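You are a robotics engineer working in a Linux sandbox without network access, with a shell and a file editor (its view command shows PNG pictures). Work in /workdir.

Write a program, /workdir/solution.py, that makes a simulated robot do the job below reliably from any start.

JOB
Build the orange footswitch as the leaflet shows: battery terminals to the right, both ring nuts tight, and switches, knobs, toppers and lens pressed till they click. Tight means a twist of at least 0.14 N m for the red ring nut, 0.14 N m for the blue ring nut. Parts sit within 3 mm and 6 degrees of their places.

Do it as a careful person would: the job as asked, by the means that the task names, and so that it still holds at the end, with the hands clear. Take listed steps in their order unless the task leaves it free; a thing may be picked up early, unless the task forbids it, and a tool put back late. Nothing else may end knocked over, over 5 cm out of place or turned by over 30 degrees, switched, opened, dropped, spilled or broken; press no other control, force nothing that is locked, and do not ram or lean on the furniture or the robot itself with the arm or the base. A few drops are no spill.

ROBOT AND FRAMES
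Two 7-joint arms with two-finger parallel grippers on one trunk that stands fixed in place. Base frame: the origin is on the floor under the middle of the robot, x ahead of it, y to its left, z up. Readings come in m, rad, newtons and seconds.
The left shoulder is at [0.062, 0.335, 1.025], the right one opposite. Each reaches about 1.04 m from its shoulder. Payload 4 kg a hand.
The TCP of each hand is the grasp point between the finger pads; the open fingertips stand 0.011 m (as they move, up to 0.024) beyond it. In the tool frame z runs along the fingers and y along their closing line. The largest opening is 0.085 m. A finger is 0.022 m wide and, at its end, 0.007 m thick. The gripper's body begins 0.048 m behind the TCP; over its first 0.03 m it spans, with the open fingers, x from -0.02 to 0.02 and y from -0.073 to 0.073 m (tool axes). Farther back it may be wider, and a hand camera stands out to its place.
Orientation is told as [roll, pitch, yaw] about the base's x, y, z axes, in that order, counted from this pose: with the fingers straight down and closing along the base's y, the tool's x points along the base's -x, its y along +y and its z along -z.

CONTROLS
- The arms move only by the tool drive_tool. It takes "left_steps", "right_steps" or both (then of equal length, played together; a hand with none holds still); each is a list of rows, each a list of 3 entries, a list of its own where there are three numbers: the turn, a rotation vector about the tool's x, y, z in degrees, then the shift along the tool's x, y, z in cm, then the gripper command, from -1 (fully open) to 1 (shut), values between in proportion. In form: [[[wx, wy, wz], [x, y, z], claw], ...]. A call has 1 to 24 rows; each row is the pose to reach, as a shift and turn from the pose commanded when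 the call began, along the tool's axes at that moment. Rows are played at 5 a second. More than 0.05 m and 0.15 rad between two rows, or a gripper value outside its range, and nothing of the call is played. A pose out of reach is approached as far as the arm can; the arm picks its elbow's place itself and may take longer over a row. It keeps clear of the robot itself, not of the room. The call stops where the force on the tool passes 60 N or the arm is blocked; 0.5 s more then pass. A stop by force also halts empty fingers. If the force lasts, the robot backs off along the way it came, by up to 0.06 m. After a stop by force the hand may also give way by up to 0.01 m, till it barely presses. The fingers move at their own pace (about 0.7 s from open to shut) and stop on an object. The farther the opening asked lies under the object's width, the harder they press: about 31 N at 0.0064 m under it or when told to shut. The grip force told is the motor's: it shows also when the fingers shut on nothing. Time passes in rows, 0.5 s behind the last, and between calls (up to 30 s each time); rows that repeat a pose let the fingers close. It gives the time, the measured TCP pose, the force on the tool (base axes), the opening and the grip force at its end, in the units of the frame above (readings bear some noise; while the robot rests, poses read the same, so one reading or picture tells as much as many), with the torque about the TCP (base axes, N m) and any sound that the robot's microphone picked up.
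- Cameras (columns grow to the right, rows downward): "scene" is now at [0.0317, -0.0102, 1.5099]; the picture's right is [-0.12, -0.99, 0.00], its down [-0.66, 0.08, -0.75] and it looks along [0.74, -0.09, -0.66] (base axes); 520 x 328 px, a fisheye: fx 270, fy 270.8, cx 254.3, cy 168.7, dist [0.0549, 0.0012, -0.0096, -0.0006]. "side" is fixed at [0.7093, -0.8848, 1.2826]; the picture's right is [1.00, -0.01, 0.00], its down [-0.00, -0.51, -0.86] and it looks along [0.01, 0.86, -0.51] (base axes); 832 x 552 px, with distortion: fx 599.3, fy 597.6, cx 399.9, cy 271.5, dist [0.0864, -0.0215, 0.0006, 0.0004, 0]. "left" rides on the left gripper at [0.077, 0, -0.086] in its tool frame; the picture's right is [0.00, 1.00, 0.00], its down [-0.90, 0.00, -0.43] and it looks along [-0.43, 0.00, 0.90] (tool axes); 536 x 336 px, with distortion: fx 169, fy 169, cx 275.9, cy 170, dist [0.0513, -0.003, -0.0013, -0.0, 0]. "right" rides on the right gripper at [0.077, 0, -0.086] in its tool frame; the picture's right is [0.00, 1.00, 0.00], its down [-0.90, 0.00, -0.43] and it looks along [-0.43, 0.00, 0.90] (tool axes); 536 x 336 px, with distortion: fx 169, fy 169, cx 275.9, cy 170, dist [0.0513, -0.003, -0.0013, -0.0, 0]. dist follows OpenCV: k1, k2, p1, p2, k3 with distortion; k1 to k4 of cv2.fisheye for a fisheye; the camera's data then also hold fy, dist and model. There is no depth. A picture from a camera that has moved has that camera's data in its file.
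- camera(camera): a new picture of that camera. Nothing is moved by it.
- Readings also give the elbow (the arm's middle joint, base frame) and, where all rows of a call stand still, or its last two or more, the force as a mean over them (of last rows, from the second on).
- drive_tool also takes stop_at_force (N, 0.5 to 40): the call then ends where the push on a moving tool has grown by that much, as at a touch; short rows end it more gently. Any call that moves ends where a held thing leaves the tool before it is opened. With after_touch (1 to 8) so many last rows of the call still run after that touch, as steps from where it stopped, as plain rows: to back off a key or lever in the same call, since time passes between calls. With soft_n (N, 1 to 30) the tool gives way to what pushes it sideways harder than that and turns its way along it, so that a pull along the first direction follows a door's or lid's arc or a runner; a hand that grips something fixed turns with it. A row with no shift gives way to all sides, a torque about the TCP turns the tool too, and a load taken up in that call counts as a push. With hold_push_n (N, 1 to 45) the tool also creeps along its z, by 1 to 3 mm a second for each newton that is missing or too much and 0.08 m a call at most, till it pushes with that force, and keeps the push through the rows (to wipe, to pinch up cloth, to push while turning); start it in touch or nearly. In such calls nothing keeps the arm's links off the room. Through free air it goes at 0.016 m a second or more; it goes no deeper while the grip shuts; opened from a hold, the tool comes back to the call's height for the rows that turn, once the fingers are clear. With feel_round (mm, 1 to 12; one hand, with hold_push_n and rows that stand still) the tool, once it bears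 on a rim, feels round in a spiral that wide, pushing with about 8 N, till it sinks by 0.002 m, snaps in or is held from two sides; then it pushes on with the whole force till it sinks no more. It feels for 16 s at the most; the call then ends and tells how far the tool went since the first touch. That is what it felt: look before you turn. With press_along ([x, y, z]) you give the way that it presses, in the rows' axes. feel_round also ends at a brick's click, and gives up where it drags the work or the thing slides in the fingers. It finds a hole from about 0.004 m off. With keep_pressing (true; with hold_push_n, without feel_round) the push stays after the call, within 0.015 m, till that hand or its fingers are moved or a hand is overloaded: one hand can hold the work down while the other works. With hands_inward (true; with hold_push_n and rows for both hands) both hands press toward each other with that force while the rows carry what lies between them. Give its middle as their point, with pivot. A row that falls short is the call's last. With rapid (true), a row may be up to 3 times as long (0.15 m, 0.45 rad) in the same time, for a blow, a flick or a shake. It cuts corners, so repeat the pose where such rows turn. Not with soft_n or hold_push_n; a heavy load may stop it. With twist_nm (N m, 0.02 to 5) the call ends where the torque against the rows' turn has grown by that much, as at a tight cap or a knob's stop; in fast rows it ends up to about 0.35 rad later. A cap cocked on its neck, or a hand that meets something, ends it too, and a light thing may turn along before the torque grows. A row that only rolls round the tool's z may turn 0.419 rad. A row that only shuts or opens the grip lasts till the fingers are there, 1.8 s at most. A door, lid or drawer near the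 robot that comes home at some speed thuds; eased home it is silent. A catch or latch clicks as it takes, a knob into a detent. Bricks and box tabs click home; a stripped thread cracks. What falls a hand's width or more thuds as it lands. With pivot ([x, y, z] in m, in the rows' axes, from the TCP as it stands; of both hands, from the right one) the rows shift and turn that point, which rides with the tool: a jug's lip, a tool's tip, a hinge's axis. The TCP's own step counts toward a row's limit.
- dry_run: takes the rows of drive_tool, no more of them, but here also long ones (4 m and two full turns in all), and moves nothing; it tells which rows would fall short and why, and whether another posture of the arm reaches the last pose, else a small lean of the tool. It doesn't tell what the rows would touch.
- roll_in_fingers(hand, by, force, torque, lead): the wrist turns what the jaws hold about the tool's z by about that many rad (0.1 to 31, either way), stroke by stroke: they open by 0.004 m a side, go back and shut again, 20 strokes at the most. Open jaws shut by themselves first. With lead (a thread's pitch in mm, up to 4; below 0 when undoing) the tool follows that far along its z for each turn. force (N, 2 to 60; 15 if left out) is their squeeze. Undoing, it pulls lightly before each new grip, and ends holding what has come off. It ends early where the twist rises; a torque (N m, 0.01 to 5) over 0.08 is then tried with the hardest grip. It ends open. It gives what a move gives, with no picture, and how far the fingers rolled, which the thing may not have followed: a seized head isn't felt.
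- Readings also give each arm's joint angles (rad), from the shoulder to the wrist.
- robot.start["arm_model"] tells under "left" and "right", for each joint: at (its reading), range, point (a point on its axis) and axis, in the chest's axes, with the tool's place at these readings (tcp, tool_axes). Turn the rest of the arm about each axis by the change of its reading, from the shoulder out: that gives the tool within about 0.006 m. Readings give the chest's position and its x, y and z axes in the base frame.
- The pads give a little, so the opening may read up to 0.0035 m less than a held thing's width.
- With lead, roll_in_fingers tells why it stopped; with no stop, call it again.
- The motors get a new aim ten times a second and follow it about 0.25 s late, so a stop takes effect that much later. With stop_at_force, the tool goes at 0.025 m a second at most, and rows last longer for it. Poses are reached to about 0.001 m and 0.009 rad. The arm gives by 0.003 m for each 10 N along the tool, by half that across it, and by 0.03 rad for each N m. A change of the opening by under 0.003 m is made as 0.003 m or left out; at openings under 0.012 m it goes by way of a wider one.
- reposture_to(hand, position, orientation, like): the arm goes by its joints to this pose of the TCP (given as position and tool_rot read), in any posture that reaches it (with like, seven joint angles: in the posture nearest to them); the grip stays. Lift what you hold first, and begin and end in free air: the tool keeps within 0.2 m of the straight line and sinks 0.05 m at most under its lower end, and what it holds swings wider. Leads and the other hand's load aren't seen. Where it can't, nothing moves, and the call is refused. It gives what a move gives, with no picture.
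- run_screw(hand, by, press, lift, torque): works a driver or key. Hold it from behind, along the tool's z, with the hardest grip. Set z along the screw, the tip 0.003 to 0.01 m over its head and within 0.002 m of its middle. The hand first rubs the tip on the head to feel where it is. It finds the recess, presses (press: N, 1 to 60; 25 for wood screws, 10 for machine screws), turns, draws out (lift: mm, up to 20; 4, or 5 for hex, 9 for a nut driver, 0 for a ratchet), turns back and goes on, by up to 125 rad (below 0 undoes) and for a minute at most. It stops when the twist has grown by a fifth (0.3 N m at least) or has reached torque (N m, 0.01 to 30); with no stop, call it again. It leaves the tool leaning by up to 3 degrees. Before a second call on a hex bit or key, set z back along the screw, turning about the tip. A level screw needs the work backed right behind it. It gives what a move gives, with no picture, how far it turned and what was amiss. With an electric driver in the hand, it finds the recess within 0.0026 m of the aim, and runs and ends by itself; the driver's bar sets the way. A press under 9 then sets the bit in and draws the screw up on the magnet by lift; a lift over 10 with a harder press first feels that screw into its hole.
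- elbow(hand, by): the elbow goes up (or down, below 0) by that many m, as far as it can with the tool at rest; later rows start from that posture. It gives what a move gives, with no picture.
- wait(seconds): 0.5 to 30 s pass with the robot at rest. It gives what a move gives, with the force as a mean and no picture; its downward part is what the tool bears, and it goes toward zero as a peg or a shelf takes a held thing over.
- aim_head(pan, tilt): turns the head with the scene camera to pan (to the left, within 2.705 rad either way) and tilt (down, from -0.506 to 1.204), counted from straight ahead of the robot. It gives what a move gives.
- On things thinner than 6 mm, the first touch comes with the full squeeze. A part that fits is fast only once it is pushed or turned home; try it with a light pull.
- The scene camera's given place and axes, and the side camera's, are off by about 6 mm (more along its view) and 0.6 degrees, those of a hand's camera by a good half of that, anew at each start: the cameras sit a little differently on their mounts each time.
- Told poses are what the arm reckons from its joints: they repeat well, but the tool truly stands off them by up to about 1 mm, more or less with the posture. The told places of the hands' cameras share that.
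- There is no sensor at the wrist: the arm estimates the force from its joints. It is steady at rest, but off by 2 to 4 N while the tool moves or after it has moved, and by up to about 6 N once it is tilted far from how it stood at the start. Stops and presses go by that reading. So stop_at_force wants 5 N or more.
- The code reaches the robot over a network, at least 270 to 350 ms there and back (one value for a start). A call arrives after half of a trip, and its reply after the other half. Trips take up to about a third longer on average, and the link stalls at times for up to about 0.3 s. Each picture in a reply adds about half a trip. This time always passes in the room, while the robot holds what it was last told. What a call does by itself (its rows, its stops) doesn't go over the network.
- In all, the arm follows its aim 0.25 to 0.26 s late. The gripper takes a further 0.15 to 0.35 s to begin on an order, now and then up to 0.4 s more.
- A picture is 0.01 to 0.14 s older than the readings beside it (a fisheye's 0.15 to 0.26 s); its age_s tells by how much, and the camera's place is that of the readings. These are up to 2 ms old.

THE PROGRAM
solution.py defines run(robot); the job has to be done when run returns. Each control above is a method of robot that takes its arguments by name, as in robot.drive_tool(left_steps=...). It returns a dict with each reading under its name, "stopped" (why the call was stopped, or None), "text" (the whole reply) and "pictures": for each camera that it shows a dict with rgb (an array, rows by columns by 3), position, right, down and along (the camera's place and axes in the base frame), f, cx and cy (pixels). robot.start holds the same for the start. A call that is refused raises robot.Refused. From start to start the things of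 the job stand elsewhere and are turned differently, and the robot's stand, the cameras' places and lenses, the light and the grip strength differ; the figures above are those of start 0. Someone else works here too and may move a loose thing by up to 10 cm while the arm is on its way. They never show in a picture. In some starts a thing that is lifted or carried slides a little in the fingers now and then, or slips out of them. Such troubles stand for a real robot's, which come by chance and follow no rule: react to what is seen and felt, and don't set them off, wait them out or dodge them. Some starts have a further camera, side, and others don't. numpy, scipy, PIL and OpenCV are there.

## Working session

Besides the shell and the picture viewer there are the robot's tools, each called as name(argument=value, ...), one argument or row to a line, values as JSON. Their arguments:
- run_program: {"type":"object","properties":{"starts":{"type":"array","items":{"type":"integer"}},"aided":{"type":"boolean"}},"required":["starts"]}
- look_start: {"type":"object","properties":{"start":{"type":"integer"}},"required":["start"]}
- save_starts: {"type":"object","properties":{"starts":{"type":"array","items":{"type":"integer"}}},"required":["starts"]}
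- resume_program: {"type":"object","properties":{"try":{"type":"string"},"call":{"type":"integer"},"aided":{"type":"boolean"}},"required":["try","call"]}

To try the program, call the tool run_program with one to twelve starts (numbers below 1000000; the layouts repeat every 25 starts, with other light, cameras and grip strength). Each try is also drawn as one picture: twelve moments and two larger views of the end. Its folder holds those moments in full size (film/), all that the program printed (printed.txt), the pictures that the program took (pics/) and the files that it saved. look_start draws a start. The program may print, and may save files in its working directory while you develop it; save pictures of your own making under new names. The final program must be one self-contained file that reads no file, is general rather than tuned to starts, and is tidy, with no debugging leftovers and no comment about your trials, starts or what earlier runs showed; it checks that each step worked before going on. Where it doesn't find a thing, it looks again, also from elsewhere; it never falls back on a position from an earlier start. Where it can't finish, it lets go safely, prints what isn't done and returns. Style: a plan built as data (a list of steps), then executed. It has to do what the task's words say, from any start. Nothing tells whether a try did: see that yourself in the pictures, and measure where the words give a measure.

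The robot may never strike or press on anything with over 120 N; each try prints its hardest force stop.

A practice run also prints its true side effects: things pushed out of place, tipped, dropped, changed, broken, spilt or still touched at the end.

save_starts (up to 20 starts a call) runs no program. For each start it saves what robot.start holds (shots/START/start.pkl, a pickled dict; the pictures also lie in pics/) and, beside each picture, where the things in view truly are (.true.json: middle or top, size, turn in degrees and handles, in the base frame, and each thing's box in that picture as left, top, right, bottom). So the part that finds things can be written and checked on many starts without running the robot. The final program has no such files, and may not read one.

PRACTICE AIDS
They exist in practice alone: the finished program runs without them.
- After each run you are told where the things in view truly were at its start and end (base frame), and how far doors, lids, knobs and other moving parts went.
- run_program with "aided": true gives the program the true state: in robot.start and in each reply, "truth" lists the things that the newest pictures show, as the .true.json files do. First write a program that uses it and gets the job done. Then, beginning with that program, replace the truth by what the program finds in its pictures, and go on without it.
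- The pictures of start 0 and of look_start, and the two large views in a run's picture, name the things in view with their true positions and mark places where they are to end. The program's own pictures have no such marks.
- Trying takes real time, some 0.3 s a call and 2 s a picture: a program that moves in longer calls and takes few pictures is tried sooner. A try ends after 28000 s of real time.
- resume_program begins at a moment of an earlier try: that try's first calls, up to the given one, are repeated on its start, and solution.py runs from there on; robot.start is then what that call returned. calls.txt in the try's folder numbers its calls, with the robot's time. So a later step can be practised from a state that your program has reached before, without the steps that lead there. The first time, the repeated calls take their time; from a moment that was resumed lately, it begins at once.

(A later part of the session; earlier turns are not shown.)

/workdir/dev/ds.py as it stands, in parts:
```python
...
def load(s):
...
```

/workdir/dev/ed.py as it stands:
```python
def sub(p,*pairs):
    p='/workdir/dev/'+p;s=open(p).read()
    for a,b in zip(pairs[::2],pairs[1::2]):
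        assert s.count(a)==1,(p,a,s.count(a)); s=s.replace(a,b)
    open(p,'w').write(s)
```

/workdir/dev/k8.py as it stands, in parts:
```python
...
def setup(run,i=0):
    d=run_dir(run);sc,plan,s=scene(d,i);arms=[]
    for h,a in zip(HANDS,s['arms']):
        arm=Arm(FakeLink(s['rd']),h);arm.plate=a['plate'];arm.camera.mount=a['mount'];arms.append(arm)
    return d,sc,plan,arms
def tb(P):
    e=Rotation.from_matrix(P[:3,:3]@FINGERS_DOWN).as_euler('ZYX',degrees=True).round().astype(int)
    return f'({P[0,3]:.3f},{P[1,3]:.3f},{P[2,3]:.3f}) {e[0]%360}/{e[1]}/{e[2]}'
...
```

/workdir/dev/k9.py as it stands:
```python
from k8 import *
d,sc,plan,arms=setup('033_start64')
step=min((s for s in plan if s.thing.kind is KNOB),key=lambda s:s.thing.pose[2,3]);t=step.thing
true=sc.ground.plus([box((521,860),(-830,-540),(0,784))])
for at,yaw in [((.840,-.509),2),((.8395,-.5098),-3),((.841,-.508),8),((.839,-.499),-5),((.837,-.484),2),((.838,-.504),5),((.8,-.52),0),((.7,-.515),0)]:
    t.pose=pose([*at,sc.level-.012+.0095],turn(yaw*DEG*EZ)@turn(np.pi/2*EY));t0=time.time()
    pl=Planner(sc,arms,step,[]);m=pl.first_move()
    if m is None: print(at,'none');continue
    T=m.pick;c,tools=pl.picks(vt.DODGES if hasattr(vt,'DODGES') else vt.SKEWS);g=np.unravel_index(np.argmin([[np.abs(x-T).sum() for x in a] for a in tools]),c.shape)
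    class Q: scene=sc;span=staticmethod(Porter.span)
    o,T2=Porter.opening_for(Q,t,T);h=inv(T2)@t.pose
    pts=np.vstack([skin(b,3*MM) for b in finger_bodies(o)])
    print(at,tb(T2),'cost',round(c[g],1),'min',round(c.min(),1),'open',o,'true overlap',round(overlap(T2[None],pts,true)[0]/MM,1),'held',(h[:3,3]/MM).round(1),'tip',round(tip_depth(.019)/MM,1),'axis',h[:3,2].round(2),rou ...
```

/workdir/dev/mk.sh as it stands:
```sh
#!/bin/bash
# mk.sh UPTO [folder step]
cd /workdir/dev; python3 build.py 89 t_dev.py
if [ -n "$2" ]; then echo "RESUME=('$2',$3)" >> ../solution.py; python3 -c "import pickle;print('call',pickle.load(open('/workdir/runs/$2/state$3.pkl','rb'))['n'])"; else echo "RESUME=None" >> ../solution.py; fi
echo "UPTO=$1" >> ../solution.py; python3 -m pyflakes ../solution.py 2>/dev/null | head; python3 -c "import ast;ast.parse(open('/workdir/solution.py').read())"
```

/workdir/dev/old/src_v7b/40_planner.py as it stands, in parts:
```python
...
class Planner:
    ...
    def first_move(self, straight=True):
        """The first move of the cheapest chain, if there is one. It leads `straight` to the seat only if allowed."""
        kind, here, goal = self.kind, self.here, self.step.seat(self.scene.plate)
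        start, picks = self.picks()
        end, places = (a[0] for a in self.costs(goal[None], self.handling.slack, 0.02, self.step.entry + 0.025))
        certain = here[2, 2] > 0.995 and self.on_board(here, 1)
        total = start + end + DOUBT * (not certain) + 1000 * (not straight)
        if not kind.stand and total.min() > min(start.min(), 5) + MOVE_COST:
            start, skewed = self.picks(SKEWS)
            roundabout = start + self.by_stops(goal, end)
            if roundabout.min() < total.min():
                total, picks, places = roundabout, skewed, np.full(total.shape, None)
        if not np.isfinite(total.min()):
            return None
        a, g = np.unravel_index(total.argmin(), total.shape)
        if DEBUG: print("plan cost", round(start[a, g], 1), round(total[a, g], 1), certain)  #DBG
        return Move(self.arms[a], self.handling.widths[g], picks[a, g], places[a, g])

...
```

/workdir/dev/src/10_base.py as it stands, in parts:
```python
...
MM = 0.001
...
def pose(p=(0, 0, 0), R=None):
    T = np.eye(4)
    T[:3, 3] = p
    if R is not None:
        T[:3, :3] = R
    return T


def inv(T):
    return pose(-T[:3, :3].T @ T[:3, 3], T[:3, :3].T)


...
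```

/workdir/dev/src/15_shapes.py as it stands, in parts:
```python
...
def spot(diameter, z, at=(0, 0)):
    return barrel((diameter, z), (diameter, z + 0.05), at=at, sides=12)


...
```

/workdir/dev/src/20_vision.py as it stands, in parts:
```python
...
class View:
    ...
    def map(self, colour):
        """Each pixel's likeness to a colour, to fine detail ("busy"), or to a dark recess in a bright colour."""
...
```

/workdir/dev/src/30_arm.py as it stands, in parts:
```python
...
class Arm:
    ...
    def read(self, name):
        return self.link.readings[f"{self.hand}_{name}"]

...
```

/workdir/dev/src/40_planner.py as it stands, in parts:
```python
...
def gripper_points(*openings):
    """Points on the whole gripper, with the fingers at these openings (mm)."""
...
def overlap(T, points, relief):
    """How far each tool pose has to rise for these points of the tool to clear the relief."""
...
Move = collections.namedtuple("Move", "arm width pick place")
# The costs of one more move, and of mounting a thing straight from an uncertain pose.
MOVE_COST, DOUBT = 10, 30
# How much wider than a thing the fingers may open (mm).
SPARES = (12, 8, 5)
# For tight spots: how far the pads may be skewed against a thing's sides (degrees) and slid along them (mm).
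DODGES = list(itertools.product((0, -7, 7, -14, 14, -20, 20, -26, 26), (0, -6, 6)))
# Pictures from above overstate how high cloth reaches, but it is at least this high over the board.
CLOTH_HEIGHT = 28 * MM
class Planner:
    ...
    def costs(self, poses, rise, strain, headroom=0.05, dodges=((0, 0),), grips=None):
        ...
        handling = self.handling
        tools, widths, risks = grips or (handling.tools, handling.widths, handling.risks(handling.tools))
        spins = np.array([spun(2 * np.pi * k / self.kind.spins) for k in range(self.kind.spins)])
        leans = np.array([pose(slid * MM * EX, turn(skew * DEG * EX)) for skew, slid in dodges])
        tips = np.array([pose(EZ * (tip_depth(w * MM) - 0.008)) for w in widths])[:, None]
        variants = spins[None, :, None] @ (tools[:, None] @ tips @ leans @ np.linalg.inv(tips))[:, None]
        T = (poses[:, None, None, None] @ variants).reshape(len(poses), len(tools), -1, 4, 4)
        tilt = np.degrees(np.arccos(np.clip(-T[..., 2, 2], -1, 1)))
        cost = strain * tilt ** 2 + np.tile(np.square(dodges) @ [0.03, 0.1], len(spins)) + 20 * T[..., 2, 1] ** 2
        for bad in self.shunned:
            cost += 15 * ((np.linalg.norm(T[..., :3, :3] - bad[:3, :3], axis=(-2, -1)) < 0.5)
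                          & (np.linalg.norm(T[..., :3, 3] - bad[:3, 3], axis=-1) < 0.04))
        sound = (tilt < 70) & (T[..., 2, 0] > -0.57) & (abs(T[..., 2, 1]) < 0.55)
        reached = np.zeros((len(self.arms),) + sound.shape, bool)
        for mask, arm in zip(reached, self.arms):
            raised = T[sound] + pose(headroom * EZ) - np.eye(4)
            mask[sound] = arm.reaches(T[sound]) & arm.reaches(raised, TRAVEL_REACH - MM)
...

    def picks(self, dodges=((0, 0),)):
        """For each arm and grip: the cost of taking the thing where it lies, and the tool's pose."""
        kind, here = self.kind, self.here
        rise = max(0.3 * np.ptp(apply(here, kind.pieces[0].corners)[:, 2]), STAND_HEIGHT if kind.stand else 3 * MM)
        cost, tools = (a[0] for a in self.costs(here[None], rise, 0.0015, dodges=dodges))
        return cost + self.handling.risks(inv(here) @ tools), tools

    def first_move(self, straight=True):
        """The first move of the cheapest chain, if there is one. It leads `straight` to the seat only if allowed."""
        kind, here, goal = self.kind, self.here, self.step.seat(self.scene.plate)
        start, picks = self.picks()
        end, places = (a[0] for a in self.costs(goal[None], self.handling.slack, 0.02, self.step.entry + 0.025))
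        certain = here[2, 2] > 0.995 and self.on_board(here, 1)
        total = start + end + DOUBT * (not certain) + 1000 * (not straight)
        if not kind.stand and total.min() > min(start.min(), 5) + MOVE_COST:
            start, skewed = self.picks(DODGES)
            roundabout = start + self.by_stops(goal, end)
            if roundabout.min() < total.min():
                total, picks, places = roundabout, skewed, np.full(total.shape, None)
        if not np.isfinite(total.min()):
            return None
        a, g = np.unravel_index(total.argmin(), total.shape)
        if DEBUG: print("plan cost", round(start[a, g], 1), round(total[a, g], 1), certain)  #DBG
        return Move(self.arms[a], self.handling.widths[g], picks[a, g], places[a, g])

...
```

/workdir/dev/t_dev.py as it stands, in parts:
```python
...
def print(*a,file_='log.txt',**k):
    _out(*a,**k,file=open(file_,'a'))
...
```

```bash
cd /workdir/runs; for s in 10014 39 64; do echo "== $s"; grep "^move\|^grip\|^plan\|Setback\|^hover\|wrong\|^in hand\|truth" 034_start$s/log.txt | cut -c1-110; done; cd ../dev; python3 pl1.py 9 20 21 v | cut -c1-220;  cp src/40_planner.py /tmp/p.new; cp old/src_v7/40_planner.py src/; echo OLD; python3 pl1.py 9 20 21 v | cut -c1-220; cp /tmp/p.new src/40_planner.py
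```

```text
== 10014
plan cost 1.7 35.9 False
move right (0.900,-0.552,0.773) 164/30/0 False
hover 0.93 (0.9134,-0.5557,0.7551) up [1. 0. 0.] yaw 163 [-0.1 -0.   0. ]
grip 18.4 [-0.  0.  0.] [ 0.  -0.3  0. ]
in hand 0.96 0.94 [-0.  -0.   0.4] [-0.  -1.2  0. ] 18.4 [1.34]
   truth fluted knob [-0.3  0.4  0.6] tilt 90 91.1 yaw -180.0 -102.4
plan cost 5.1 17.9 False
move right (0.620,-0.240,0.780) 268/58/0 False
hover 0.86 (0.6210,-0.2191,0.7671) up [1. 0. 0.] yaw 88 [0.1 0.2 0. ]
grip 19.2 [-0.1 -0.   0.1] [0.  0.7 0. ]
in hand 0.95 0.98 [ 0.1 -0.   0.6] [ 0.  -1.1 -0. ] 19.2 [1.36]
   truth fluted knob [0.2 0.6 0.6] tilt 4 1.3 yaw -155.0 89.9
plan cost 0.0 0.1 True
move right (0.621,-0.221,0.786) 185/0/0 (0.704,-0.100,0.830) 195/0/0
hover 0.97 (0.6207,-0.2205,0.7666) up [-0.  0.  1.] yaw 5 [-0. -0.  0.]
grip 18.7 [ 0.3  0.  -0. ] [0.  0.2 0. ]
== 39
plan cost 13.6 46.4 False
move right (0.839,-0.508,0.774) 185/18/7 False
hover 0.85 (0.8391,-0.5103,0.7533) up [0.99 0.11 0.07] yaw 124 [-0.  0.  0.]
grip 18.8 [ 0.  0. -0.] [0.  0.5 0. ]
in hand 0.88 0.88 [-0.   0.1 -0.1] [-0. -0.  0.] 18.8 [1.02]
   truth fluted knob [-0.6 -1.5 -0.3] tilt 91 90.1 yaw -179.0 -82.7
plan cost 5.4 18.4 False
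move right (0.622,-0.240,0.780) 266/58/0 False
hover 0.81 (0.6235,-0.2190,0.7662) up [1. 0. 0.] yaw 90 [-0.1 -0.2  0. ]
grip 18.8 [-0.2  0.   0.1] [0.  0.4 0. ]
in hand 1.01 1.02 [-0.1  0.  -1. ] [ 0.  -1.6 -0. ] 18.8 [1.4]
   truth fluted knob [-0.2 -3.4 -0.6] tilt 0 1.5 yaw 158.0 90.1
plan cost 0.0 0.0 True
move right (0.621,-0.179,0.785) 319/0/0 (0.704,-0.073,0.829) 330/0/0
hover 0.92 (0.6208,-0.1788,0.7657) up [-0.  0.  1.] yaw 6 [ 0. -0.  0.]
grip 18.8 [-0.2  0.   0. ] [ 0.  -0.4  0. ]
== 64
plan cost 12.5 44.8 False
move right (0.841,-0.506,0.775) 184/12/12 False
hover 0.8 (0.8394,-0.5097,0.7537) up [ 0.9  -0.42  0.09] yaw -97 [-0.1 -0.   0. ]
grip 18.9 [-0.1  0.   0.9] [0.  1.1 0. ]
in hand 0.87 0.87 [-0.1  0.  -0.5] [ 0. -0. -0.] 18.9 [0.99]
   truth fluted knob [-1.3 -0.9  0.1] tilt 92 90.1 yaw 157.0 157.8
plan cost 5.4 18.1 False
move right (0.768,-0.241,0.780) 248/58/0 False
hover 0.85 (0.7761,-0.2210,0.7671) up [1. 0. 0.] yaw 67 [0.1 0.1 0. ]
grip 18.9 [ 0.2  0.  -0.1] [0.  0.3 0. ]
in hand 1.04 1.04 [ 0.  -0.   0.4] [ 0. -0. -0.] 18.9 [1.41]
   truth fluted knob [-1.  -0.7  0.4] tilt 2 0.3 yaw 176.0 120.4
plan cost 0.0 0.0 True
move right (0.771,-0.221,0.786) 178/0/0 (0.703,-0.101,0.830) 195/0/0
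hover 0.95 (0.7710,-0.2211,0.7666) up [-0.  0.  1.] yaw -2 [-0.  0.  0.]
grip 18.9 [-0.2  0.  -0. ] [0.  0.6 0. ]
1194
9 4s 
  battery l (0.79,0.33) 212/7/0>(0.62,0.11) 180/7/0 | r (0.62,0.11) 270/0/0>(0.70,-0.05) 270/0/0 
  red switch l (0.68,0.33) 259/-24/0>(0.62,0.21) 90/66/0 | l (0.62,0.19) 180/0/0>(0.70,0.02) 180/0/0 
  blue switch l (0.60,0.39) 162/-32/-7>(0.60,0.30) 90/-32/-7 | l (0.60,0.30) 90/-30/0>(0.60,0.13) 90/60/0 | r (0.60,0.11) 180/0/0>(0.70,-0.12) 180/0/0 
  cover l (0.86,0.23) 184/17/-1>(0.60,0.04) 90/22/0 | r (0.60,0.03) 270/0/0>(0.70,-0.05) 270/0/0
20 15s 
  battery l (0.84,0.30) 179/14/0>(0.62,0.03) 23/14/0 | l (0.61,0.03) 23/-30/0>(0.61,-0.05) 203/60/0 | r (0.62,-0.05) 112/0/0>(0.70,-0.05) 270/0/0 
  red switch l (0.78,0.35) 237/7/0>(0.62,0.11) 45/7/0 | l (0.61,0.10) 45/-30/0>(0.61,0.10) 225/60/0 | l (0.62,0.11) 135/0/0>(0.70,0.02) 180/0/0 
  blue switch l (0.65,0.35) 18/-24/7>(0.60,0.18) 90/-24/7 | l (0.60,0.18) 90/-30/0>(0.60,0.17) 90/60/0 | r (0.60,0.15) 180/0/0>(0.70,-0.12) 180/0/0 
  cover l (0.83,0.02) 123/37/4>(0.60,-0.04) 90/42/-7 | r (0.60,-0.05) 270/0/0>(0.70,-0.05) 90/0/0 
  red topper l (0.49,-0.25) 180/68/0>(0.60,-0.11) 270/-32/0 | r (0.60,-0.15) 270/56/0>(0.60,-0.12) 270/-24/0 | l (0.60,-0.13) 135/0/0>(0.70,0.02) 150/0/0 
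  lens r (0.53,-0.34) 183/0/0>(0.60,-0.21) 270/0/0 | r (0.60,-0.21) 195/0/0>(0.68,-0.05) 195/0/0
21 5s 
  battery l (0.81,0.34) 205/7/0>(0.77,0.19) 90/7/0 | l (0.77,0.19) 90/7/0>(0.70,-0.05) 90/7/0 
  red switch l (0.72,0.37) 170/22/7>(0.62,-0.05) 270/22/7 | r (0.62,-0.06) 90/-30/0>(0.62,-0.07) 270/60/0 | l (0.62,-0.05) 90/0/0>(0.70,0.02) 180/0/0 
  blue switch l (0.58,0.32) 97/-30/0>(0.58,-0.06) 202/60/0 | r (0.60,-0.05) 292/0/0>(0.70,-0.12) 180/0/0 
  blue topper r (0.55,-0.27) 181/0/0>(0.60,-0.21) 270/0/0 | r (0.60,-0.21) 195/0/0>(0.70,-0.12) 195/0/0
OLD
1194
9 2s 
  battery l (0.79,0.33) 212/7/0>(0.62,0.11) 180/7/0 | r (0.62,0.11) 270/0/0>(0.70,-0.05) 270/0/0 
  red switch l (0.68,0.33) 259/-24/0>(0.62,0.21) 90/66/0 | l (0.62,0.19) 180/0/0>(0.70,0.02) 180/0/0 
  blue switch l (0.61,0.39) 162/-30/0>(0.60,0.17) 90/60/0 | r (0.60,0.15) 180/0/0>(0.70,-0.12) 180/0/0 
  cover l (0.86,0.23) 184/17/-1>(0.60,0.04) 90/22/0 | r (0.60,0.03) 270/0/0>(0.70,-0.05) 270/0/0
20 9s 
  battery l (0.84,0.30) 179/14/0>(0.62,0.03) 23/14/0 | l (0.61,0.03) 23/-30/0>(0.61,-0.05) 203/60/0 | r (0.62,-0.05) 112/0/0>(0.70,-0.05) 270/0/0 
  red switch l (0.78,0.35) 237/7/0>(0.62,0.11) 45/7/0 | l (0.61,0.10) 45/-30/0>(0.61,0.10) 225/60/0 | l (0.62,0.11) 135/0/0>(0.70,0.02) 180/0/0 
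  blue switch l (0.65,0.35) 18/-32/14>(0.59,0.09) 247/58/14 | r (0.60,0.11) 247/0/0>(0.70,-0.12) 180/0/0 
  cover l (0.83,0.02) 123/37/4>(0.60,-0.04) 90/42/-7 | r (0.60,-0.05) 270/0/0>(0.70,-0.05) 90/0/0 
  red topper r (0.52,-0.24) 195/-32/0>(0.60,-0.16) 270/68/0 | l (0.60,-0.11) 90/56/0>(0.60,-0.12) 270/-24/0 | l (0.60,-0.13) 135/0/0>(0.70,0.02) 150/0/0 
  lens r (0.53,-0.34) 183/0/0>(0.60,-0.21) 270/0/0 | r (0.60,-0.21) 195/0/0>(0.68,-0.05) 195/0/0
21 3s 
  battery l (0.81,0.34) 205/7/0>(0.77,0.19) 90/7/0 | l (0.77,0.19) 90/7/0>(0.70,-0.05) 90/7/0 
  red switch l (0.71,0.38) 350/-32/-20>(0.77,0.25) 90/58/-20 | l (0.77,0.23) 180/0/0>(0.70,0.02) 180/0/0 
  blue switch l (0.58,0.32) 97/-30/0>(0.58,-0.06) 202/60/0 | r (0.60,-0.05) 292/0/0>(0.70,-0.12) 180/0/0 
  blue topper r (0.55,-0.27) 181/0/0>(0.60,-0.21) 270/0/0 | r (0.60,-0.21) 195/0/0>(0.70,-0.12) 195/0/0
```

```bash
cd /workdir/dev; sed -i 's/np.square(dodges) @ \[0.03, 0.1\]/np.square(dodges) @ [0.03, 0.2]/' src/40_planner.py; cat > k11.py <<'EOF'
from k8 import *
from multiprocessing import Pool
OLD=dict(vars(vt));exec(open('old/src_v7/40_planner.py').read(),OLD)
data=pickle.load(open('alldata.pkl','rb'));seen={};prev=None
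for x in sorted(data,key=lambda x:x['run'],reverse=True):
    L=int(x['run'].split('start')[1])%25;k=(L,x['step'])
    if x['run'][:3] in('028','023','018','017','030','031') and not x['run'].endswith(('305','330')):
        if k not in seen or (seen[k]['run']==x['run'] and np.linalg.norm((seen[k]['P']-x['P'])[:3,3])<.006 and x['ns'][0]-min(seen[k]['ns'])<4): seen[k]=x
def job(k):
    x=seen[k]
    try: d,sc,plan,arms=setup(x['run'],x['step'])
    except Exception: return
    step=plan[x['step']];t=step.thing
    if t.name!=x['name'] or t.kind.stand: return
    t.pose=x['P'];out=[]
    for C in (OLD['Planner'],Planner):
        m=C(sc,arms,step,[]).first_move()
        out.append(None if m is None else (m.arm.hand[0],m.pick,m.place is None))
    a,b=out
    if a is None or b is None or a[0]!=b[0] or np.abs(a[1]-b[1]).max()>.002:
        f=lambda o:o and f'{o[0]} {tb(o[1])}{" stop" if o[2] else ""} cloth {overlap(o[1][None],gripper_points(30),sc.cloth)[0]/MM:.0f} x {(inv(o[1])@t.pose)[0,3]/MM:.0f}'
        return f'L{k[0]} {t.name} up{t.pose[2,2]:.1f} | {f(a)} | {f(b)}'
    return ''
if __name__=='__main__':
    r=Pool(2).map(job,sorted(seen));print(sum(x is not None for x in r),'compared');print(*[x for x in r if x],sep='\n')
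EOF
time python3 k11.py
```

```text
275 compared
L9 blue switch up0.0 | l (0.624,0.380,0.771) 162/0/0 stop cloth 81 x -0 | l (0.625,0.376,0.776) 162/-7/-14 stop cloth 71 x 1
L15 red switch up-0.1 | l (0.680,0.322,0.780) 198/-3/6 stop cloth 41 x 0 | l (0.677,0.320,0.781) 198/-10/6 stop cloth 42 x 7
L20 red topper up-1.0 | r (0.503,-0.233,0.774) 288/-32/0 stop cloth -3 x 0 | l (0.492,-0.245,0.766) 168/68/-7 stop cloth -1 x -8
L21 red switch up0.0 | l (0.713,0.377,0.778) 349/-32/-20 stop cloth 61 x 3 | l (0.721,0.371,0.783) 169/22/7 stop cloth 45 x -8
L22 blue topper up-1.0 | r (0.508,-0.362,0.774) 99/-32/0 stop cloth -3 x -0 | r (0.509,-0.333,0.766) 84/68/7 stop cloth -1 x -8
L23 red switch up0.0 | l (0.695,0.481,0.775) 1/-24/-7 stop cloth 72 x -3 | l (0.708,0.480,0.774) 181/-7/0 stop cloth 67 x -0
L24 battery up0.9 | l (0.744,0.364,0.782) 123/-4/2 stop cloth -12 x -0 | l (0.743,0.367,0.781) 125/3/9 stop cloth 3 x 0
real	1m22.724s
user	2m34.873s
sys	0m2.207s
```

```bash
cd /workdir/dev; python3 - <<'EOF'
from ed import sub
sub('src/40_planner.py','''# The costs of one more move, and of mounting a thing straight from an uncertain pose.
MOVE_COST, DOUBT = 10, 30
''','''# The costs of one more move, of mounting a thing straight from an uncertain pose, and of a pick in a tight spot.
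MOVE_COST, DOUBT, TIGHT = 10, 30, 18
''','''# For tight spots: how far the pads may be skewed against a thing's sides (degrees) and slid along them (mm).
DODGES = list(itertools.product((0, -7, 7, -14, 14, -20, 20, -26, 26), (0, -6, 6)))
''','''# How far the pads may be skewed against a thing's sides (degrees) and, in a tight spot, slid along them (mm).
SKEWS, SLIDES = (0, -7, 7, -14, 14, -20, 20, -26, 26), (0, -6, 6)
''','''    def picks(self, dodges=((0, 0),)):''','''    def picks(self, skews=(0,), slides=(0,)):''',
'''        kind, here = self.kind, self.here
        rise =''','''        kind, here, dodges = self.kind, self.here, list(itertools.product(skews, slides))
        rise =''','''            start, skewed = self.picks(DODGES)
''','''            start, skewed = self.picks(SKEWS)
            if start.min() > TIGHT:
                start, skewed = self.picks(SKEWS, SLIDES)
''')
EOF
sed -i 's/pl.picks(vt.DODGES if hasattr(vt,.DODGES.) else vt.SKEWS)/pl.picks(SKEWS,SLIDES)/' k9.py; python3 k9.py | cut -c1-150 | head -6; python3 k11.py; ./mk.sh 3
```

```text
(0.84, -0.509) (0.841,-0.504,0.776) 186/14/15 cost 11.6 min 11.6 open 0.032 true overlap -0.0 held [-6.3 -0.3 20.8] tip 24.1 axis [ 0.97 -0.    0.24] 
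(0.8395, -0.5098) (0.841,-0.505,0.776) 181/14/15 cost 11.6 min 11.6 open 0.032 true overlap -0.0 held [-6.3 -0.3 20.8] tip 24.1 axis [0.97 0.   0.24] 
(0.841, -0.508) (0.842,-0.506,0.775) 188/14/7 cost 14.7 min 14.7 open 0.032 true overlap -2.0 held [-6.  -0.4 19.6] tip 24.1 axis [ 0.97 -0.03  0.24] 
(0.839, -0.499) (0.834,-0.497,0.777) 175/14/7 cost 9.5 min 9.5 open 0.033 true overlap -1.1 held [-0.8 -0.8 22.7] tip 24.1 axis [ 0.97 -0.03  0.24] 2.
(0.837, -0.484) (0.838,-0.484,0.775) 182/14/0 cost 13.5 min 13.5 open 0.024 true overlap -4.2 held [-6.   0.  19.6] tip 24.1 axis [0.97 0.   0.24] 2.4
(0.838, -0.504) (0.839,-0.501,0.775) 189/14/8 cost 16.8 min 16.8 open 0.028 true overlap -0.6 held [-6.   0.4 19.6] tip 24.1 axis [0.97 0.03 0.24] 2.5
275 compared
L9 blue switch up0.0 | l (0.624,0.380,0.771) 162/0/0 stop cloth 81 x -0 | l (0.625,0.376,0.776) 162/-7/-14 stop cloth 71 x 1
L15 red switch up-0.1 | l (0.680,0.322,0.780) 198/-3/6 stop cloth 41 x 0 | l (0.677,0.320,0.781) 198/-10/6 stop cloth 42 x 7
L21 red switch up0.0 | l (0.713,0.377,0.778) 349/-32/-20 stop cloth 61 x 3 | l (0.721,0.371,0.783) 169/22/7 stop cloth 45 x -8
L23 red switch up0.0 | l (0.695,0.481,0.775) 1/-24/-7 stop cloth 72 x -3 | l (0.708,0.480,0.774) 181/-7/0 stop cloth 67 x -0
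L24 battery up0.9 | l (0.744,0.364,0.782) 123/-4/2 stop cloth -12 x -0 | l (0.743,0.367,0.781) 125/3/9 stop cloth 3 x 0
```

run_program(
  starts=[34,40,46,48,49,59,71,73],
  aided=true,
)

```text
start 34: the program ran to its end; ended at 568 s after 261 calls; force stops 0; side effects: none; picture: runs/035_start34/film.png
truly, at the start (base frame, m): green battery middle [0.793, 0.336, 0.765], turned -58.0 degrees; nylon washer middle [0.786, -0.24, 0.766], turned -90.0 degrees; nylon washer middle [0.786, -0.32, 0.766], turned -90.0 degrees; circuit card middle [0.681, 0.16, 0.781], turned -90.0 degrees; orange cover middle [0.866, 0.226, 0.773], turned 4.0 degrees; red stomp switch middle [0.683, 0.337, 0.767], turned -11.0 degrees; red ring nut middle [0.743, -0.223, 0.761], turned -106.0 degrees; red switch topper middle [0.605, -0.172, 0.763], turned -51.0 degrees; blue stomp switch middle [0.613, 0.385, 0.755], turned 72.0 degrees; blue ring nut middle [0.705, -0.305, 0.761], turned -34.0 degrees; blue switch topper middle [0.602, -0.335, 0.763], turned -13.0 degrees; fluted knob middle [0.763, -0.371, 0.766], turned -176.0 degrees; fluted knob middle [0.72, -0.357, 0.766], turned 129.0 degrees; fluted knob middle [0.686, -0.41, 0.766], turned -90.0 degrees; yellow lens middle [0.646, -0.367, 0.763], turned 165.0 degrees; footswitch plate middle [0.696, -0.05, 0.772], turned -90.0 degrees
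truly, at the end (base frame, m): green battery middle [0.697, -0.05, 0.769], turned -90.0 degrees; nylon washer middle [0.786, -0.24, 0.766], turned -90.0 degrees; nylon washer middle [0.786, -0.32, 0.766], turned -90.0 degrees; circuit card middle [0.681, 0.16, 0.781], turned -90.0 degrees; orange cover middle [0.866, 0.226, 0.773], turned 4.0 degrees; red stomp switch middle [0.696, 0.018, 0.798], turned 90.0 degrees; red ring nut middle [0.743, -0.223, 0.761], turned -106.0 degrees; red switch topper middle [0.605, -0.172, 0.763], turned -51.0 degrees; blue stomp switch middle [0.696, -0.118, 0.798], turned 90.0 degrees; blue ring nut middle [0.705, -0.305, 0.761], turned -34.0 degrees; blue switch topper middle [0.602, -0.335, 0.763], turned -13.0 degrees; fluted knob middle [0.763, -0.371, 0.766], turned -176.0 degrees; fluted knob middle [0.72, -0.357, 0.766], turned 129.0 degrees; fluted knob middle [0.686, -0.41, 0.766], turned -90.0 degrees; yellow lens middle [0.646, -0.367, 0.763], turned 165.0 degrees; teal t-shirt middle [0.684, 0.492, 0.788], its own corners (two of the hem, then the upper outer ends) [[0.692, 0.398, 0.748], [0.665, 0.502, 0.747], [0.813, 0.411, 0.757], [0.624, 0.422, 0.746]], the middle of its top edge [0.716, 0.602, 0.75], 12% lying open
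done
Setback with the battery: the battery slipped in the fingers

start 40: the program ran to its end; ended at 452 s after 210 calls; force stops 0; side effects: none; picture: runs/035_start40/film.png
truly, at the start (base frame, m): green battery middle [0.758, 0.283, 0.765], turned -162.0 degrees; nylon washer middle [0.786, -0.29, 0.766], turned -90.0 degrees; nylon washer middle [0.786, -0.37, 0.766], turned -90.0 degrees; circuit card middle [0.681, 0.11, 0.781], turned -90.0 degrees; orange cover middle [0.84, 0.0, 0.774], turned 100.0 degrees; red stomp switch middle [0.668, 0.317, 0.755], turned 157.0 degrees; red ring nut middle [0.718, -0.275, 0.761], turned 55.0 degrees; red switch topper middle [0.64, -0.243, 0.763], turned -32.0 degrees; blue stomp switch middle [0.611, 0.23, 0.767], turned -42.0 degrees; blue ring nut middle [0.735, -0.338, 0.761], turned -176.0 degrees; blue switch topper middle [0.604, -0.35, 0.763], turned -92.0 degrees; fluted knob middle [0.803, -0.448, 0.766], turned 69.0 degrees; fluted knob middle [0.749, -0.429, 0.766], turned -157.0 degrees; fluted knob middle [0.697, -0.426, 0.766], turned -125.0 degrees; yellow lens middle [0.652, -0.487, 0.763], turned 26.0 degrees; footswitch plate middle [0.696, -0.1, 0.772], turned -90.0 degrees
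truly, at the end (base frame, m): green battery middle [0.697, -0.1, 0.769], turned -90.0 degrees; nylon washer middle [0.786, -0.29, 0.766], turned -90.0 degrees; nylon washer middle [0.786, -0.37, 0.766], turned -90.0 degrees; circuit card middle [0.681, 0.11, 0.781], turned -90.0 degrees; orange cover middle [0.84, 0.0, 0.774], turned 100.0 degrees; red stomp switch middle [0.696, -0.032, 0.798], turned 0.0 degrees; red ring nut middle [0.718, -0.275, 0.761], turned 55.0 degrees; red switch topper middle [0.64, -0.243, 0.763], turned -32.0 degrees; blue stomp switch middle [0.696, -0.168, 0.798], turned 0.0 degrees; blue ring nut middle [0.735, -0.338, 0.761], turned -176.0 degrees; blue switch topper middle [0.604, -0.35, 0.763], turned -92.0 degrees; fluted knob middle [0.803, -0.448, 0.766], turned 69.0 degrees; fluted knob middle [0.749, -0.429, 0.766], turned -157.0 degrees; fluted knob middle [0.697, -0.426, 0.766], turned -125.0 degrees; yellow lens middle [0.652, -0.487, 0.763], turned 26.0 degrees; teal t-shirt middle [0.683, 0.441, 0.787], its own corners (two of the hem, then the upper outer ends) [[0.693, 0.347, 0.749], [0.664, 0.452, 0.747], [0.813, 0.361, 0.757], [0.624, 0.372, 0.746]], the middle of its top edge [0.716, 0.552, 0.75], 12% lying open
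done

start 46: the program ran to its end; ended at 491 s after 230 calls; force stops 0; side effects: none; picture: runs/035_start46/film.png
truly, at the start (base frame, m): green battery middle [0.815, 0.34, 0.765], turned 25.0 degrees; nylon washer middle [0.786, -0.24, 0.766], turned -90.0 degrees; nylon washer middle [0.786, -0.32, 0.766], turned -90.0 degrees; circuit card middle [0.681, 0.16, 0.781], turned -90.0 degrees; orange cover middle [0.6, 0.075, 0.776], turned -93.0 degrees; red stomp switch middle [0.71, 0.373, 0.755], turned 80.0 degrees; red ring nut middle [0.723, -0.186, 0.761], turned -35.0 degrees; red switch topper middle [0.624, -0.246, 0.763], turned -42.0 degrees; blue stomp switch middle [0.583, 0.32, 0.767], turned 7.0 degrees; blue ring nut middle [0.718, -0.279, 0.761], turned -29.0 degrees; blue switch topper middle [0.548, -0.271, 0.763], turned -104.0 degrees; fluted knob middle [0.773, -0.414, 0.766], turned -165.0 degrees; fluted knob middle [0.674, -0.407, 0.766], turned 52.0 degrees; fluted knob middle [0.591, -0.419, 0.766], turned -170.0 degrees; yellow lens middle [0.568, -0.368, 0.763], turned 153.0 degrees; footswitch plate middle [0.696, -0.05, 0.772], turned -90.0 degrees
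truly, at the end (base frame, m): green battery middle [0.697, -0.051, 0.769], turned -90.0 degrees; nylon washer middle [0.786, -0.24, 0.766], turned -90.0 degrees; nylon washer middle [0.786, -0.32, 0.766], turned -90.0 degrees; circuit card middle [0.681, 0.16, 0.781], turned -90.0 degrees; orange cover middle [0.6, 0.075, 0.776], turned -93.0 degrees; red stomp switch middle [0.696, 0.018, 0.798], turned 90.0 degrees; red ring nut middle [0.723, -0.186, 0.761], turned -35.0 degrees; red switch topper middle [0.624, -0.246, 0.763], turned -42.0 degrees; blue stomp switch middle [0.696, -0.118, 0.798], turned 90.0 degrees; blue ring nut middle [0.718, -0.279, 0.761], turned -29.0 degrees; blue switch topper middle [0.548, -0.271, 0.763], turned -104.0 degrees; fluted knob middle [0.773, -0.414, 0.766], turned -165.0 degrees; fluted knob middle [0.674, -0.407, 0.766], turned 52.0 degrees; fluted knob middle [0.591, -0.419, 0.766], turned -170.0 degrees; yellow lens middle [0.568, -0.368, 0.763], turned 153.0 degrees; teal t-shirt middle [0.684, 0.491, 0.789], its own corners (two of the hem, then the upper outer ends) [[0.692, 0.398, 0.748], [0.665, 0.502, 0.747], [0.813, 0.411, 0.757], [0.624, 0.422, 0.746]], the middle of its top edge [0.716, 0.602, 0.75], 12% lying open
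done

start 48: the program ran to its end; ended at 390 s after 178 calls; force stops 0; side effects: none; picture: runs/035_start48/film.png
truly, at the start (base frame, m): green battery middle [0.772, 0.381, 0.765], turned -3.0 degrees; nylon washer middle [0.786, -0.14, 0.766], turned -90.0 degrees; nylon washer middle [0.786, -0.22, 0.766], turned -90.0 degrees; circuit card middle [0.681, 0.26, 0.781], turned -90.0 degrees; orange cover middle [0.822, 0.199, 0.776], turned -99.0 degrees; red stomp switch middle [0.693, 0.479, 0.755], turned 92.0 degrees; red ring nut middle [0.674, -0.104, 0.761], turned -169.0 degrees; red switch topper middle [0.62, -0.064, 0.763], turned -114.0 degrees; blue stomp switch middle [0.569, 0.39, 0.767], turned -85.0 degrees; blue ring nut middle [0.674, -0.239, 0.761], turned 164.0 degrees; blue switch topper middle [0.598, -0.163, 0.763], turned -39.0 degrees; fluted knob middle [0.8, -0.278, 0.766], turned -103.0 degrees; fluted knob middle [0.722, -0.291, 0.766], turned -48.0 degrees; fluted knob middle [0.592, -0.303, 0.766], turned -49.0 degrees; yellow lens middle [0.557, -0.306, 0.763], turned -90.0 degrees; footswitch plate middle [0.696, 0.05, 0.772], turned -90.0 degrees
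truly, at the end (base frame, m): green battery middle [0.696, 0.05, 0.769], turned -90.0 degrees; nylon washer middle [0.786, -0.14, 0.766], turned -90.0 degrees; nylon washer middle [0.786, -0.22, 0.766], turned -90.0 degrees; circuit card middle [0.681, 0.26, 0.781], turned -90.0 degrees; orange cover middle [0.822, 0.199, 0.776], turned -99.0 degrees; red stomp switch middle [0.696, 0.118, 0.798], turned 180.0 degrees; red ring nut middle [0.674, -0.104, 0.761], turned -169.0 degrees; red switch topper middle [0.62, -0.064, 0.763], turned -114.0 degrees; blue stomp switch middle [0.696, -0.018, 0.798], turned 90.0 degrees; blue ring nut middle [0.674, -0.239, 0.761], turned 164.0 degrees; blue switch topper middle [0.598, -0.163, 0.763], turned -39.0 degrees; fluted knob middle [0.8, -0.278, 0.766], turned -103.0 degrees; fluted knob middle [0.722, -0.291, 0.766], turned -48.0 degrees; fluted knob middle [0.592, -0.303, 0.766], turned -49.0 degrees; yellow lens middle [0.557, -0.306, 0.763], turned -90.0 degrees; teal t-shirt middle [0.684, 0.591, 0.789], its own corners (two of the hem, then the upper outer ends) [[0.692, 0.497, 0.748], [0.665, 0.602, 0.747], [0.813, 0.511, 0.757], [0.624, 0.522, 0.746]], the middle of its top edge [0.716, 0.702, 0.75], 12% lying open
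done

start 49: the program ran to its end; ended at 436 s after 200 calls; force stops 0; side effects: none; picture: runs/035_start49/film.png
truly, at the start (base frame, m): green battery middle [0.742, 0.363, 0.761], turned 37.0 degrees; nylon washer middle [0.786, -0.24, 0.766], turned -90.0 degrees; nylon washer middle [0.786, -0.32, 0.766], turned -90.0 degrees; circuit card middle [0.681, 0.16, 0.781], turned -90.0 degrees; orange cover middle [0.881, 0.006, 0.764], turned 105.0 degrees; red stomp switch middle [0.671, 0.334, 0.767], turned -128.0 degrees; red ring nut middle [0.7, -0.231, 0.761], turned 51.0 degrees; red switch topper middle [0.566, -0.258, 0.763], turned -180.0 degrees; blue stomp switch middle [0.56, 0.287, 0.767], turned -145.0 degrees; blue ring nut middle [0.721, -0.32, 0.761], turned -90.0 degrees; blue switch topper middle [0.625, -0.345, 0.763], turned -12.0 degrees; fluted knob middle [0.808, -0.373, 0.766], turned 158.0 degrees; fluted knob middle [0.722, -0.366, 0.766], turned 115.0 degrees; fluted knob middle [0.686, -0.41, 0.766], turned -90.0 degrees; yellow lens middle [0.608, -0.383, 0.763], turned -91.0 degrees; folded teal t-shirt middle [0.707, -0.633, 0.774], turned -89.0 degrees
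truly, at the end (base frame, m): green battery middle [0.697, -0.05, 0.769], turned -90.0 degrees; nylon washer middle [0.786, -0.24, 0.766], turned -90.0 degrees; nylon washer middle [0.786, -0.32, 0.766], turned -90.0 degrees; circuit card middle [0.681, 0.16, 0.781], turned -90.0 degrees; orange cover middle [0.881, 0.006, 0.764], turned 105.0 degrees; red stomp switch middle [0.696, 0.018, 0.798], turned 90.0 degrees; red ring nut middle [0.7, -0.231, 0.761], turned 51.0 degrees; red switch topper middle [0.566, -0.258, 0.763], turned -180.0 degrees; blue stomp switch middle [0.696, -0.118, 0.798], turned 0.0 degrees; blue ring nut middle [0.721, -0.32, 0.761], turned -90.0 degrees; blue switch topper middle [0.625, -0.345, 0.763], turned -12.0 degrees; fluted knob middle [0.808, -0.373, 0.766], turned 158.0 degrees; fluted knob middle [0.722, -0.366, 0.766], turned 115.0 degrees; fluted knob middle [0.686, -0.41, 0.766], turned -90.0 degrees; yellow lens middle [0.608, -0.383, 0.763], turned -91.0 degrees; teal t-shirt middle [0.684, 0.491, 0.789], its own corners (two of the hem, then the upper outer ends) [[0.692, 0.398, 0.748], [0.665, 0.502, 0.747], [0.813, 0.411, 0.757], [0.624, 0.422, 0.746]], the middle of its top edge [0.716, 0.602, 0.75], 12% lying open
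done

start 59: the program ran to its end; ended at 498 s after 244 calls; force stops 0; side effects: none; picture: runs/035_start59/film.png
truly, at the start (base frame, m): green battery middle [0.793, 0.336, 0.765], turned -58.0 degrees; nylon washer middle [0.786, -0.24, 0.766], turned -90.0 degrees; nylon washer middle [0.786, -0.32, 0.766], turned -90.0 degrees; circuit card middle [0.681, 0.16, 0.781], turned -90.0 degrees; orange cover middle [0.866, 0.226, 0.773], turned 4.0 degrees; red stomp switch middle [0.683, 0.337, 0.767], turned -11.0 degrees; red ring nut middle [0.743, -0.223, 0.761], turned -106.0 degrees; red switch topper middle [0.605, -0.172, 0.763], turned -51.0 degrees; blue stomp switch middle [0.613, 0.385, 0.755], turned 72.0 degrees; blue ring nut middle [0.705, -0.305, 0.761], turned -34.0 degrees; blue switch topper middle [0.602, -0.335, 0.763], turned -13.0 degrees; fluted knob middle [0.763, -0.371, 0.766], turned -176.0 degrees; fluted knob middle [0.72, -0.357, 0.766], turned 129.0 degrees; fluted knob middle [0.686, -0.41, 0.766], turned -90.0 degrees; yellow lens middle [0.646, -0.367, 0.763], turned 165.0 degrees; footswitch plate middle [0.696, -0.05, 0.772], turned -90.0 degrees
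truly, at the end (base frame, m): green battery middle [0.697, -0.05, 0.769], turned -90.0 degrees; nylon washer middle [0.786, -0.24, 0.766], turned -90.0 degrees; nylon washer middle [0.786, -0.32, 0.766], turned -90.0 degrees; circuit card middle [0.681, 0.16, 0.781], turned -90.0 degrees; orange cover middle [0.866, 0.226, 0.773], turned 4.0 degrees; red stomp switch middle [0.696, 0.018, 0.798], turned 90.0 degrees; red ring nut middle [0.743, -0.223, 0.761], turned -106.0 degrees; red switch topper middle [0.605, -0.172, 0.763], turned -51.0 degrees; blue stomp switch middle [0.696, -0.118, 0.798], turned 90.0 degrees; blue ring nut middle [0.705, -0.305, 0.761], turned -34.0 degrees; blue switch topper middle [0.602, -0.335, 0.763], turned -13.0 degrees; fluted knob middle [0.763, -0.371, 0.766], turned -176.0 degrees; fluted knob middle [0.72, -0.357, 0.766], turned 129.0 degrees; fluted knob middle [0.686, -0.41, 0.766], turned -90.0 degrees; yellow lens middle [0.646, -0.367, 0.763], turned 165.0 degrees; teal t-shirt middle [0.684, 0.492, 0.788], its own corners (two of the hem, then the upper outer ends) [[0.692, 0.398, 0.748], [0.665, 0.502, 0.747], [0.813, 0.411, 0.757], [0.624, 0.422, 0.746]], the middle of its top edge [0.716, 0.602, 0.75], 12% lying open
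done

start 71: the program ran to its end; ended at 580 s after 267 calls; force stops 0; side effects: none; picture: runs/035_start71/film.png
truly, at the start (base frame, m): green battery middle [0.815, 0.34, 0.765], turned 25.0 degrees; nylon washer middle [0.786, -0.24, 0.766], turned -90.0 degrees; nylon washer middle [0.786, -0.32, 0.766], turned -90.0 degrees; circuit card middle [0.681, 0.16, 0.781], turned -90.0 degrees; orange cover middle [0.6, 0.075, 0.776], turned -93.0 degrees; red stomp switch middle [0.71, 0.373, 0.755], turned 80.0 degrees; red ring nut middle [0.723, -0.186, 0.761], turned -35.0 degrees; red switch topper middle [0.624, -0.246, 0.763], turned -42.0 degrees; blue stomp switch middle [0.583, 0.32, 0.767], turned 7.0 degrees; blue ring nut middle [0.718, -0.279, 0.761], turned -29.0 degrees; blue switch topper middle [0.548, -0.271, 0.763], turned -104.0 degrees; fluted knob middle [0.773, -0.414, 0.766], turned -165.0 degrees; fluted knob middle [0.674, -0.407, 0.766], turned 52.0 degrees; fluted knob middle [0.591, -0.419, 0.766], turned -170.0 degrees; yellow lens middle [0.568, -0.368, 0.763], turned 153.0 degrees; footswitch plate middle [0.696, -0.05, 0.772], turned -90.0 degrees
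truly, at the end (base frame, m): green battery middle [0.697, -0.05, 0.769], turned -90.0 degrees; nylon washer middle [0.786, -0.24, 0.766], turned -90.0 degrees; nylon washer middle [0.786, -0.32, 0.766], turned -90.0 degrees; circuit card middle [0.681, 0.16, 0.781], turned -90.0 degrees; orange cover middle [0.6, 0.075, 0.776], turned -93.0 degrees; red stomp switch middle [0.697, 0.018, 0.798], turned -180.0 degrees; red ring nut middle [0.723, -0.186, 0.761], turned -35.0 degrees; red switch topper middle [0.624, -0.246, 0.763], turned -42.0 degrees; blue stomp switch middle [0.696, -0.118, 0.798], turned 90.0 degrees; blue ring nut middle [0.718, -0.279, 0.761], turned -29.0 degrees; blue switch topper middle [0.548, -0.271, 0.763], turned -104.0 degrees; fluted knob middle [0.773, -0.414, 0.766], turned -165.0 degrees; fluted knob middle [0.674, -0.407, 0.766], turned 52.0 degrees; fluted knob middle [0.591, -0.419, 0.766], turned -170.0 degrees; yellow lens middle [0.568, -0.368, 0.763], turned 153.0 degrees; teal t-shirt middle [0.684, 0.491, 0.788], its own corners (two of the hem, then the upper outer ends) [[0.692, 0.398, 0.748], [0.665, 0.502, 0.747], [0.813, 0.411, 0.757], [0.624, 0.422, 0.746]], the middle of its top edge [0.716, 0.602, 0.75], 12% lying open
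done
Setback with the red switch: the red switch slipped in the fingers

start 73: the program ran to its end; ended at 419 s after 194 calls; force stops 0; side effects: none; picture: runs/035_start73/film.png
truly, at the start (base frame, m): green battery middle [0.772, 0.381, 0.765], turned -3.0 degrees; nylon washer middle [0.786, -0.14, 0.766], turned -90.0 degrees; nylon washer middle [0.786, -0.22, 0.766], turned -90.0 degrees; circuit card middle [0.681, 0.26, 0.781], turned -90.0 degrees; orange cover middle [0.822, 0.199, 0.776], turned -99.0 degrees; red stomp switch middle [0.693, 0.479, 0.755], turned 92.0 degrees; red ring nut middle [0.674, -0.104, 0.761], turned -169.0 degrees; red switch topper middle [0.62, -0.064, 0.763], turned -114.0 degrees; blue stomp switch middle [0.569, 0.39, 0.767], turned -85.0 degrees; blue ring nut middle [0.674, -0.239, 0.761], turned 164.0 degrees; blue switch topper middle [0.598, -0.163, 0.763], turned -39.0 degrees; fluted knob middle [0.8, -0.278, 0.766], turned -103.0 degrees; fluted knob middle [0.722, -0.291, 0.766], turned -48.0 degrees; fluted knob middle [0.592, -0.303, 0.766], turned -49.0 degrees; yellow lens middle [0.557, -0.306, 0.763], turned -90.0 degrees; folded teal t-shirt middle [0.707, -0.533, 0.774], turned -89.0 degrees
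truly, at the end (base frame, m): green battery middle [0.697, 0.05, 0.769], turned -90.0 degrees; nylon washer middle [0.786, -0.14, 0.766], turned -90.0 degrees; nylon washer middle [0.786, -0.22, 0.766], turned -90.0 degrees; circuit card middle [0.681, 0.26, 0.781], turned -90.0 degrees; orange cover middle [0.822, 0.199, 0.776], turned -99.0 degrees; red stomp switch middle [0.697, 0.118, 0.798], turned 180.0 degrees; red ring nut middle [0.674, -0.104, 0.761], turned -169.0 degrees; red switch topper middle [0.62, -0.064, 0.763], turned -114.0 degrees; blue stomp switch middle [0.696, -0.018, 0.798], turned 90.0 degrees; blue ring nut middle [0.674, -0.239, 0.761], turned 164.0 degrees; blue switch topper middle [0.598, -0.163, 0.763], turned -39.0 degrees; fluted knob middle [0.8, -0.278, 0.766], turned -103.0 degrees; fluted knob middle [0.722, -0.291, 0.766], turned -48.0 degrees; fluted knob middle [0.592, -0.303, 0.766], turned -49.0 degrees; yellow lens middle [0.557, -0.306, 0.763], turned -90.0 degrees; teal t-shirt middle [0.684, 0.591, 0.789], its own corners (two of the hem, then the upper outer ends) [[0.692, 0.497, 0.748], [0.665, 0.602, 0.747], [0.813, 0.511, 0.757], [0.624, 0.522, 0.746]], the middle of its top edge [0.716, 0.702, 0.75], 12% lying open
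done
```

```bash
cd /workdir/runs; for s in 34 71; do echo "== $s"; grep -B7 -A1 "^Setback" 035_start$s/log.txt | cut -c1-130; done; for s in 34 40 46 48 49 59 71 73; do echo $s $(grep -c "^move" 035_start$s/log.txt) moves, $(grep -c "wrong width" 035_start$s/log.txt) wrong; done;  grep "^move\|^grip\|^plan\|=====" 035_start71/log.txt | cut -c1-100 | sed -n '8,24p'
```

```text
== 34
examine battery 2 0.8 (0.6205,0.1098,0.7660) up [-0.  0.  1.] yaw -91
   TRUE green battery [ 0.5 -0.3  0.7] tilt 0 0.0 yaw -90.0 -90.6 [0.757, 0.774]
plan cost 0.3 6.6 True
move right (0.621,0.110,0.785) 269/0/0 (0.696,-0.050,0.789) 270/0/0
hover 0.71 (0.6205,0.1098,0.7660) up [-0.  0.  1.] yaw -91 [-0.1 -0.   0. ]
grip 26.4 [ 0.1 -0.   0.2] [0. 0. 0.]
  call 70 stopped in row 5 (right hand): the held thing left the tool; the commanded pose is now the measured one []
Setback with the battery: the battery slipped in the fingers
  survey battery (0.6192,0.1081,0.7660) up [-0.  0.  1.] yaw -87
== 71
   TRUE red stomp switch [-2.5  0.   0.6] tilt 90 90.0 yaw 80.0 -149.3 [0.745, 0.766]
plan cost 26.6 57.6 False
move left (0.720,0.372,0.782) 169/22/7 False
hover 0.96 (0.7219,0.3704,0.7556) up [ 1.  0. -0.] yaw -149 [-0.   0.2  0. ]
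grip 22.1 [-0.6 -0.  -0. ] [0.  0.5 0. ]
stop (0.618,-0.052,0.794) 270/22/7
  call 97 stopped in row 4 (left hand): the held thing left the tool; the commanded pose is now the measured one []
Setback with the red switch: the red switch slipped in the fingers
  survey red switch (0.7532,0.3774,0.7556) up [1. 0. 0.] yaw 17
34 9 moves, 0 wrong
40 7 moves, 0 wrong
46 7 moves, 0 wrong
48 6 moves, 0 wrong
49 6 moves, 0 wrong
59 8 moves, 0 wrong
71 8 moves, 0 wrong
73 6 moves, 0 wrong
===== 1 red switch call 78 clock 184.9 real 246 cpu 32
plan cost 26.6 57.6 False
move left (0.720,0.372,0.782) 169/22/7 False
grip 22.1 [-0.6 -0.  -0. ] [0.  0.5 0. ]
plan cost 13.9 45.7 False
move left (0.754,0.380,0.778) 198/-4/10 False
grip 22.4 [0. 0. 0.] [0.  0.8 0. ]
plan cost 1.8 18.2 False
move right (0.620,-0.063,0.785) 89/-30/0 False
grip 20.7 [-0.  0. -0.] [ 0.  -0.6  0. ]
plan cost 0.3 0.4 True
move left (0.620,-0.050,0.788) 90/0/0 (0.695,0.018,0.805) 180/0/0
grip 21.3 [-0.2 -0.   0.1] [ 0.  -0.3  0. ]
===== 2 blue switch call 210 clock 460.1 real 622 cpu 52
plan cost 1.6 21.1 False
move left (0.583,0.320,0.785) 184/-30/0 False
grip 20.7 [0.1 0.  0.1] [ 0. -0.  0.]
```

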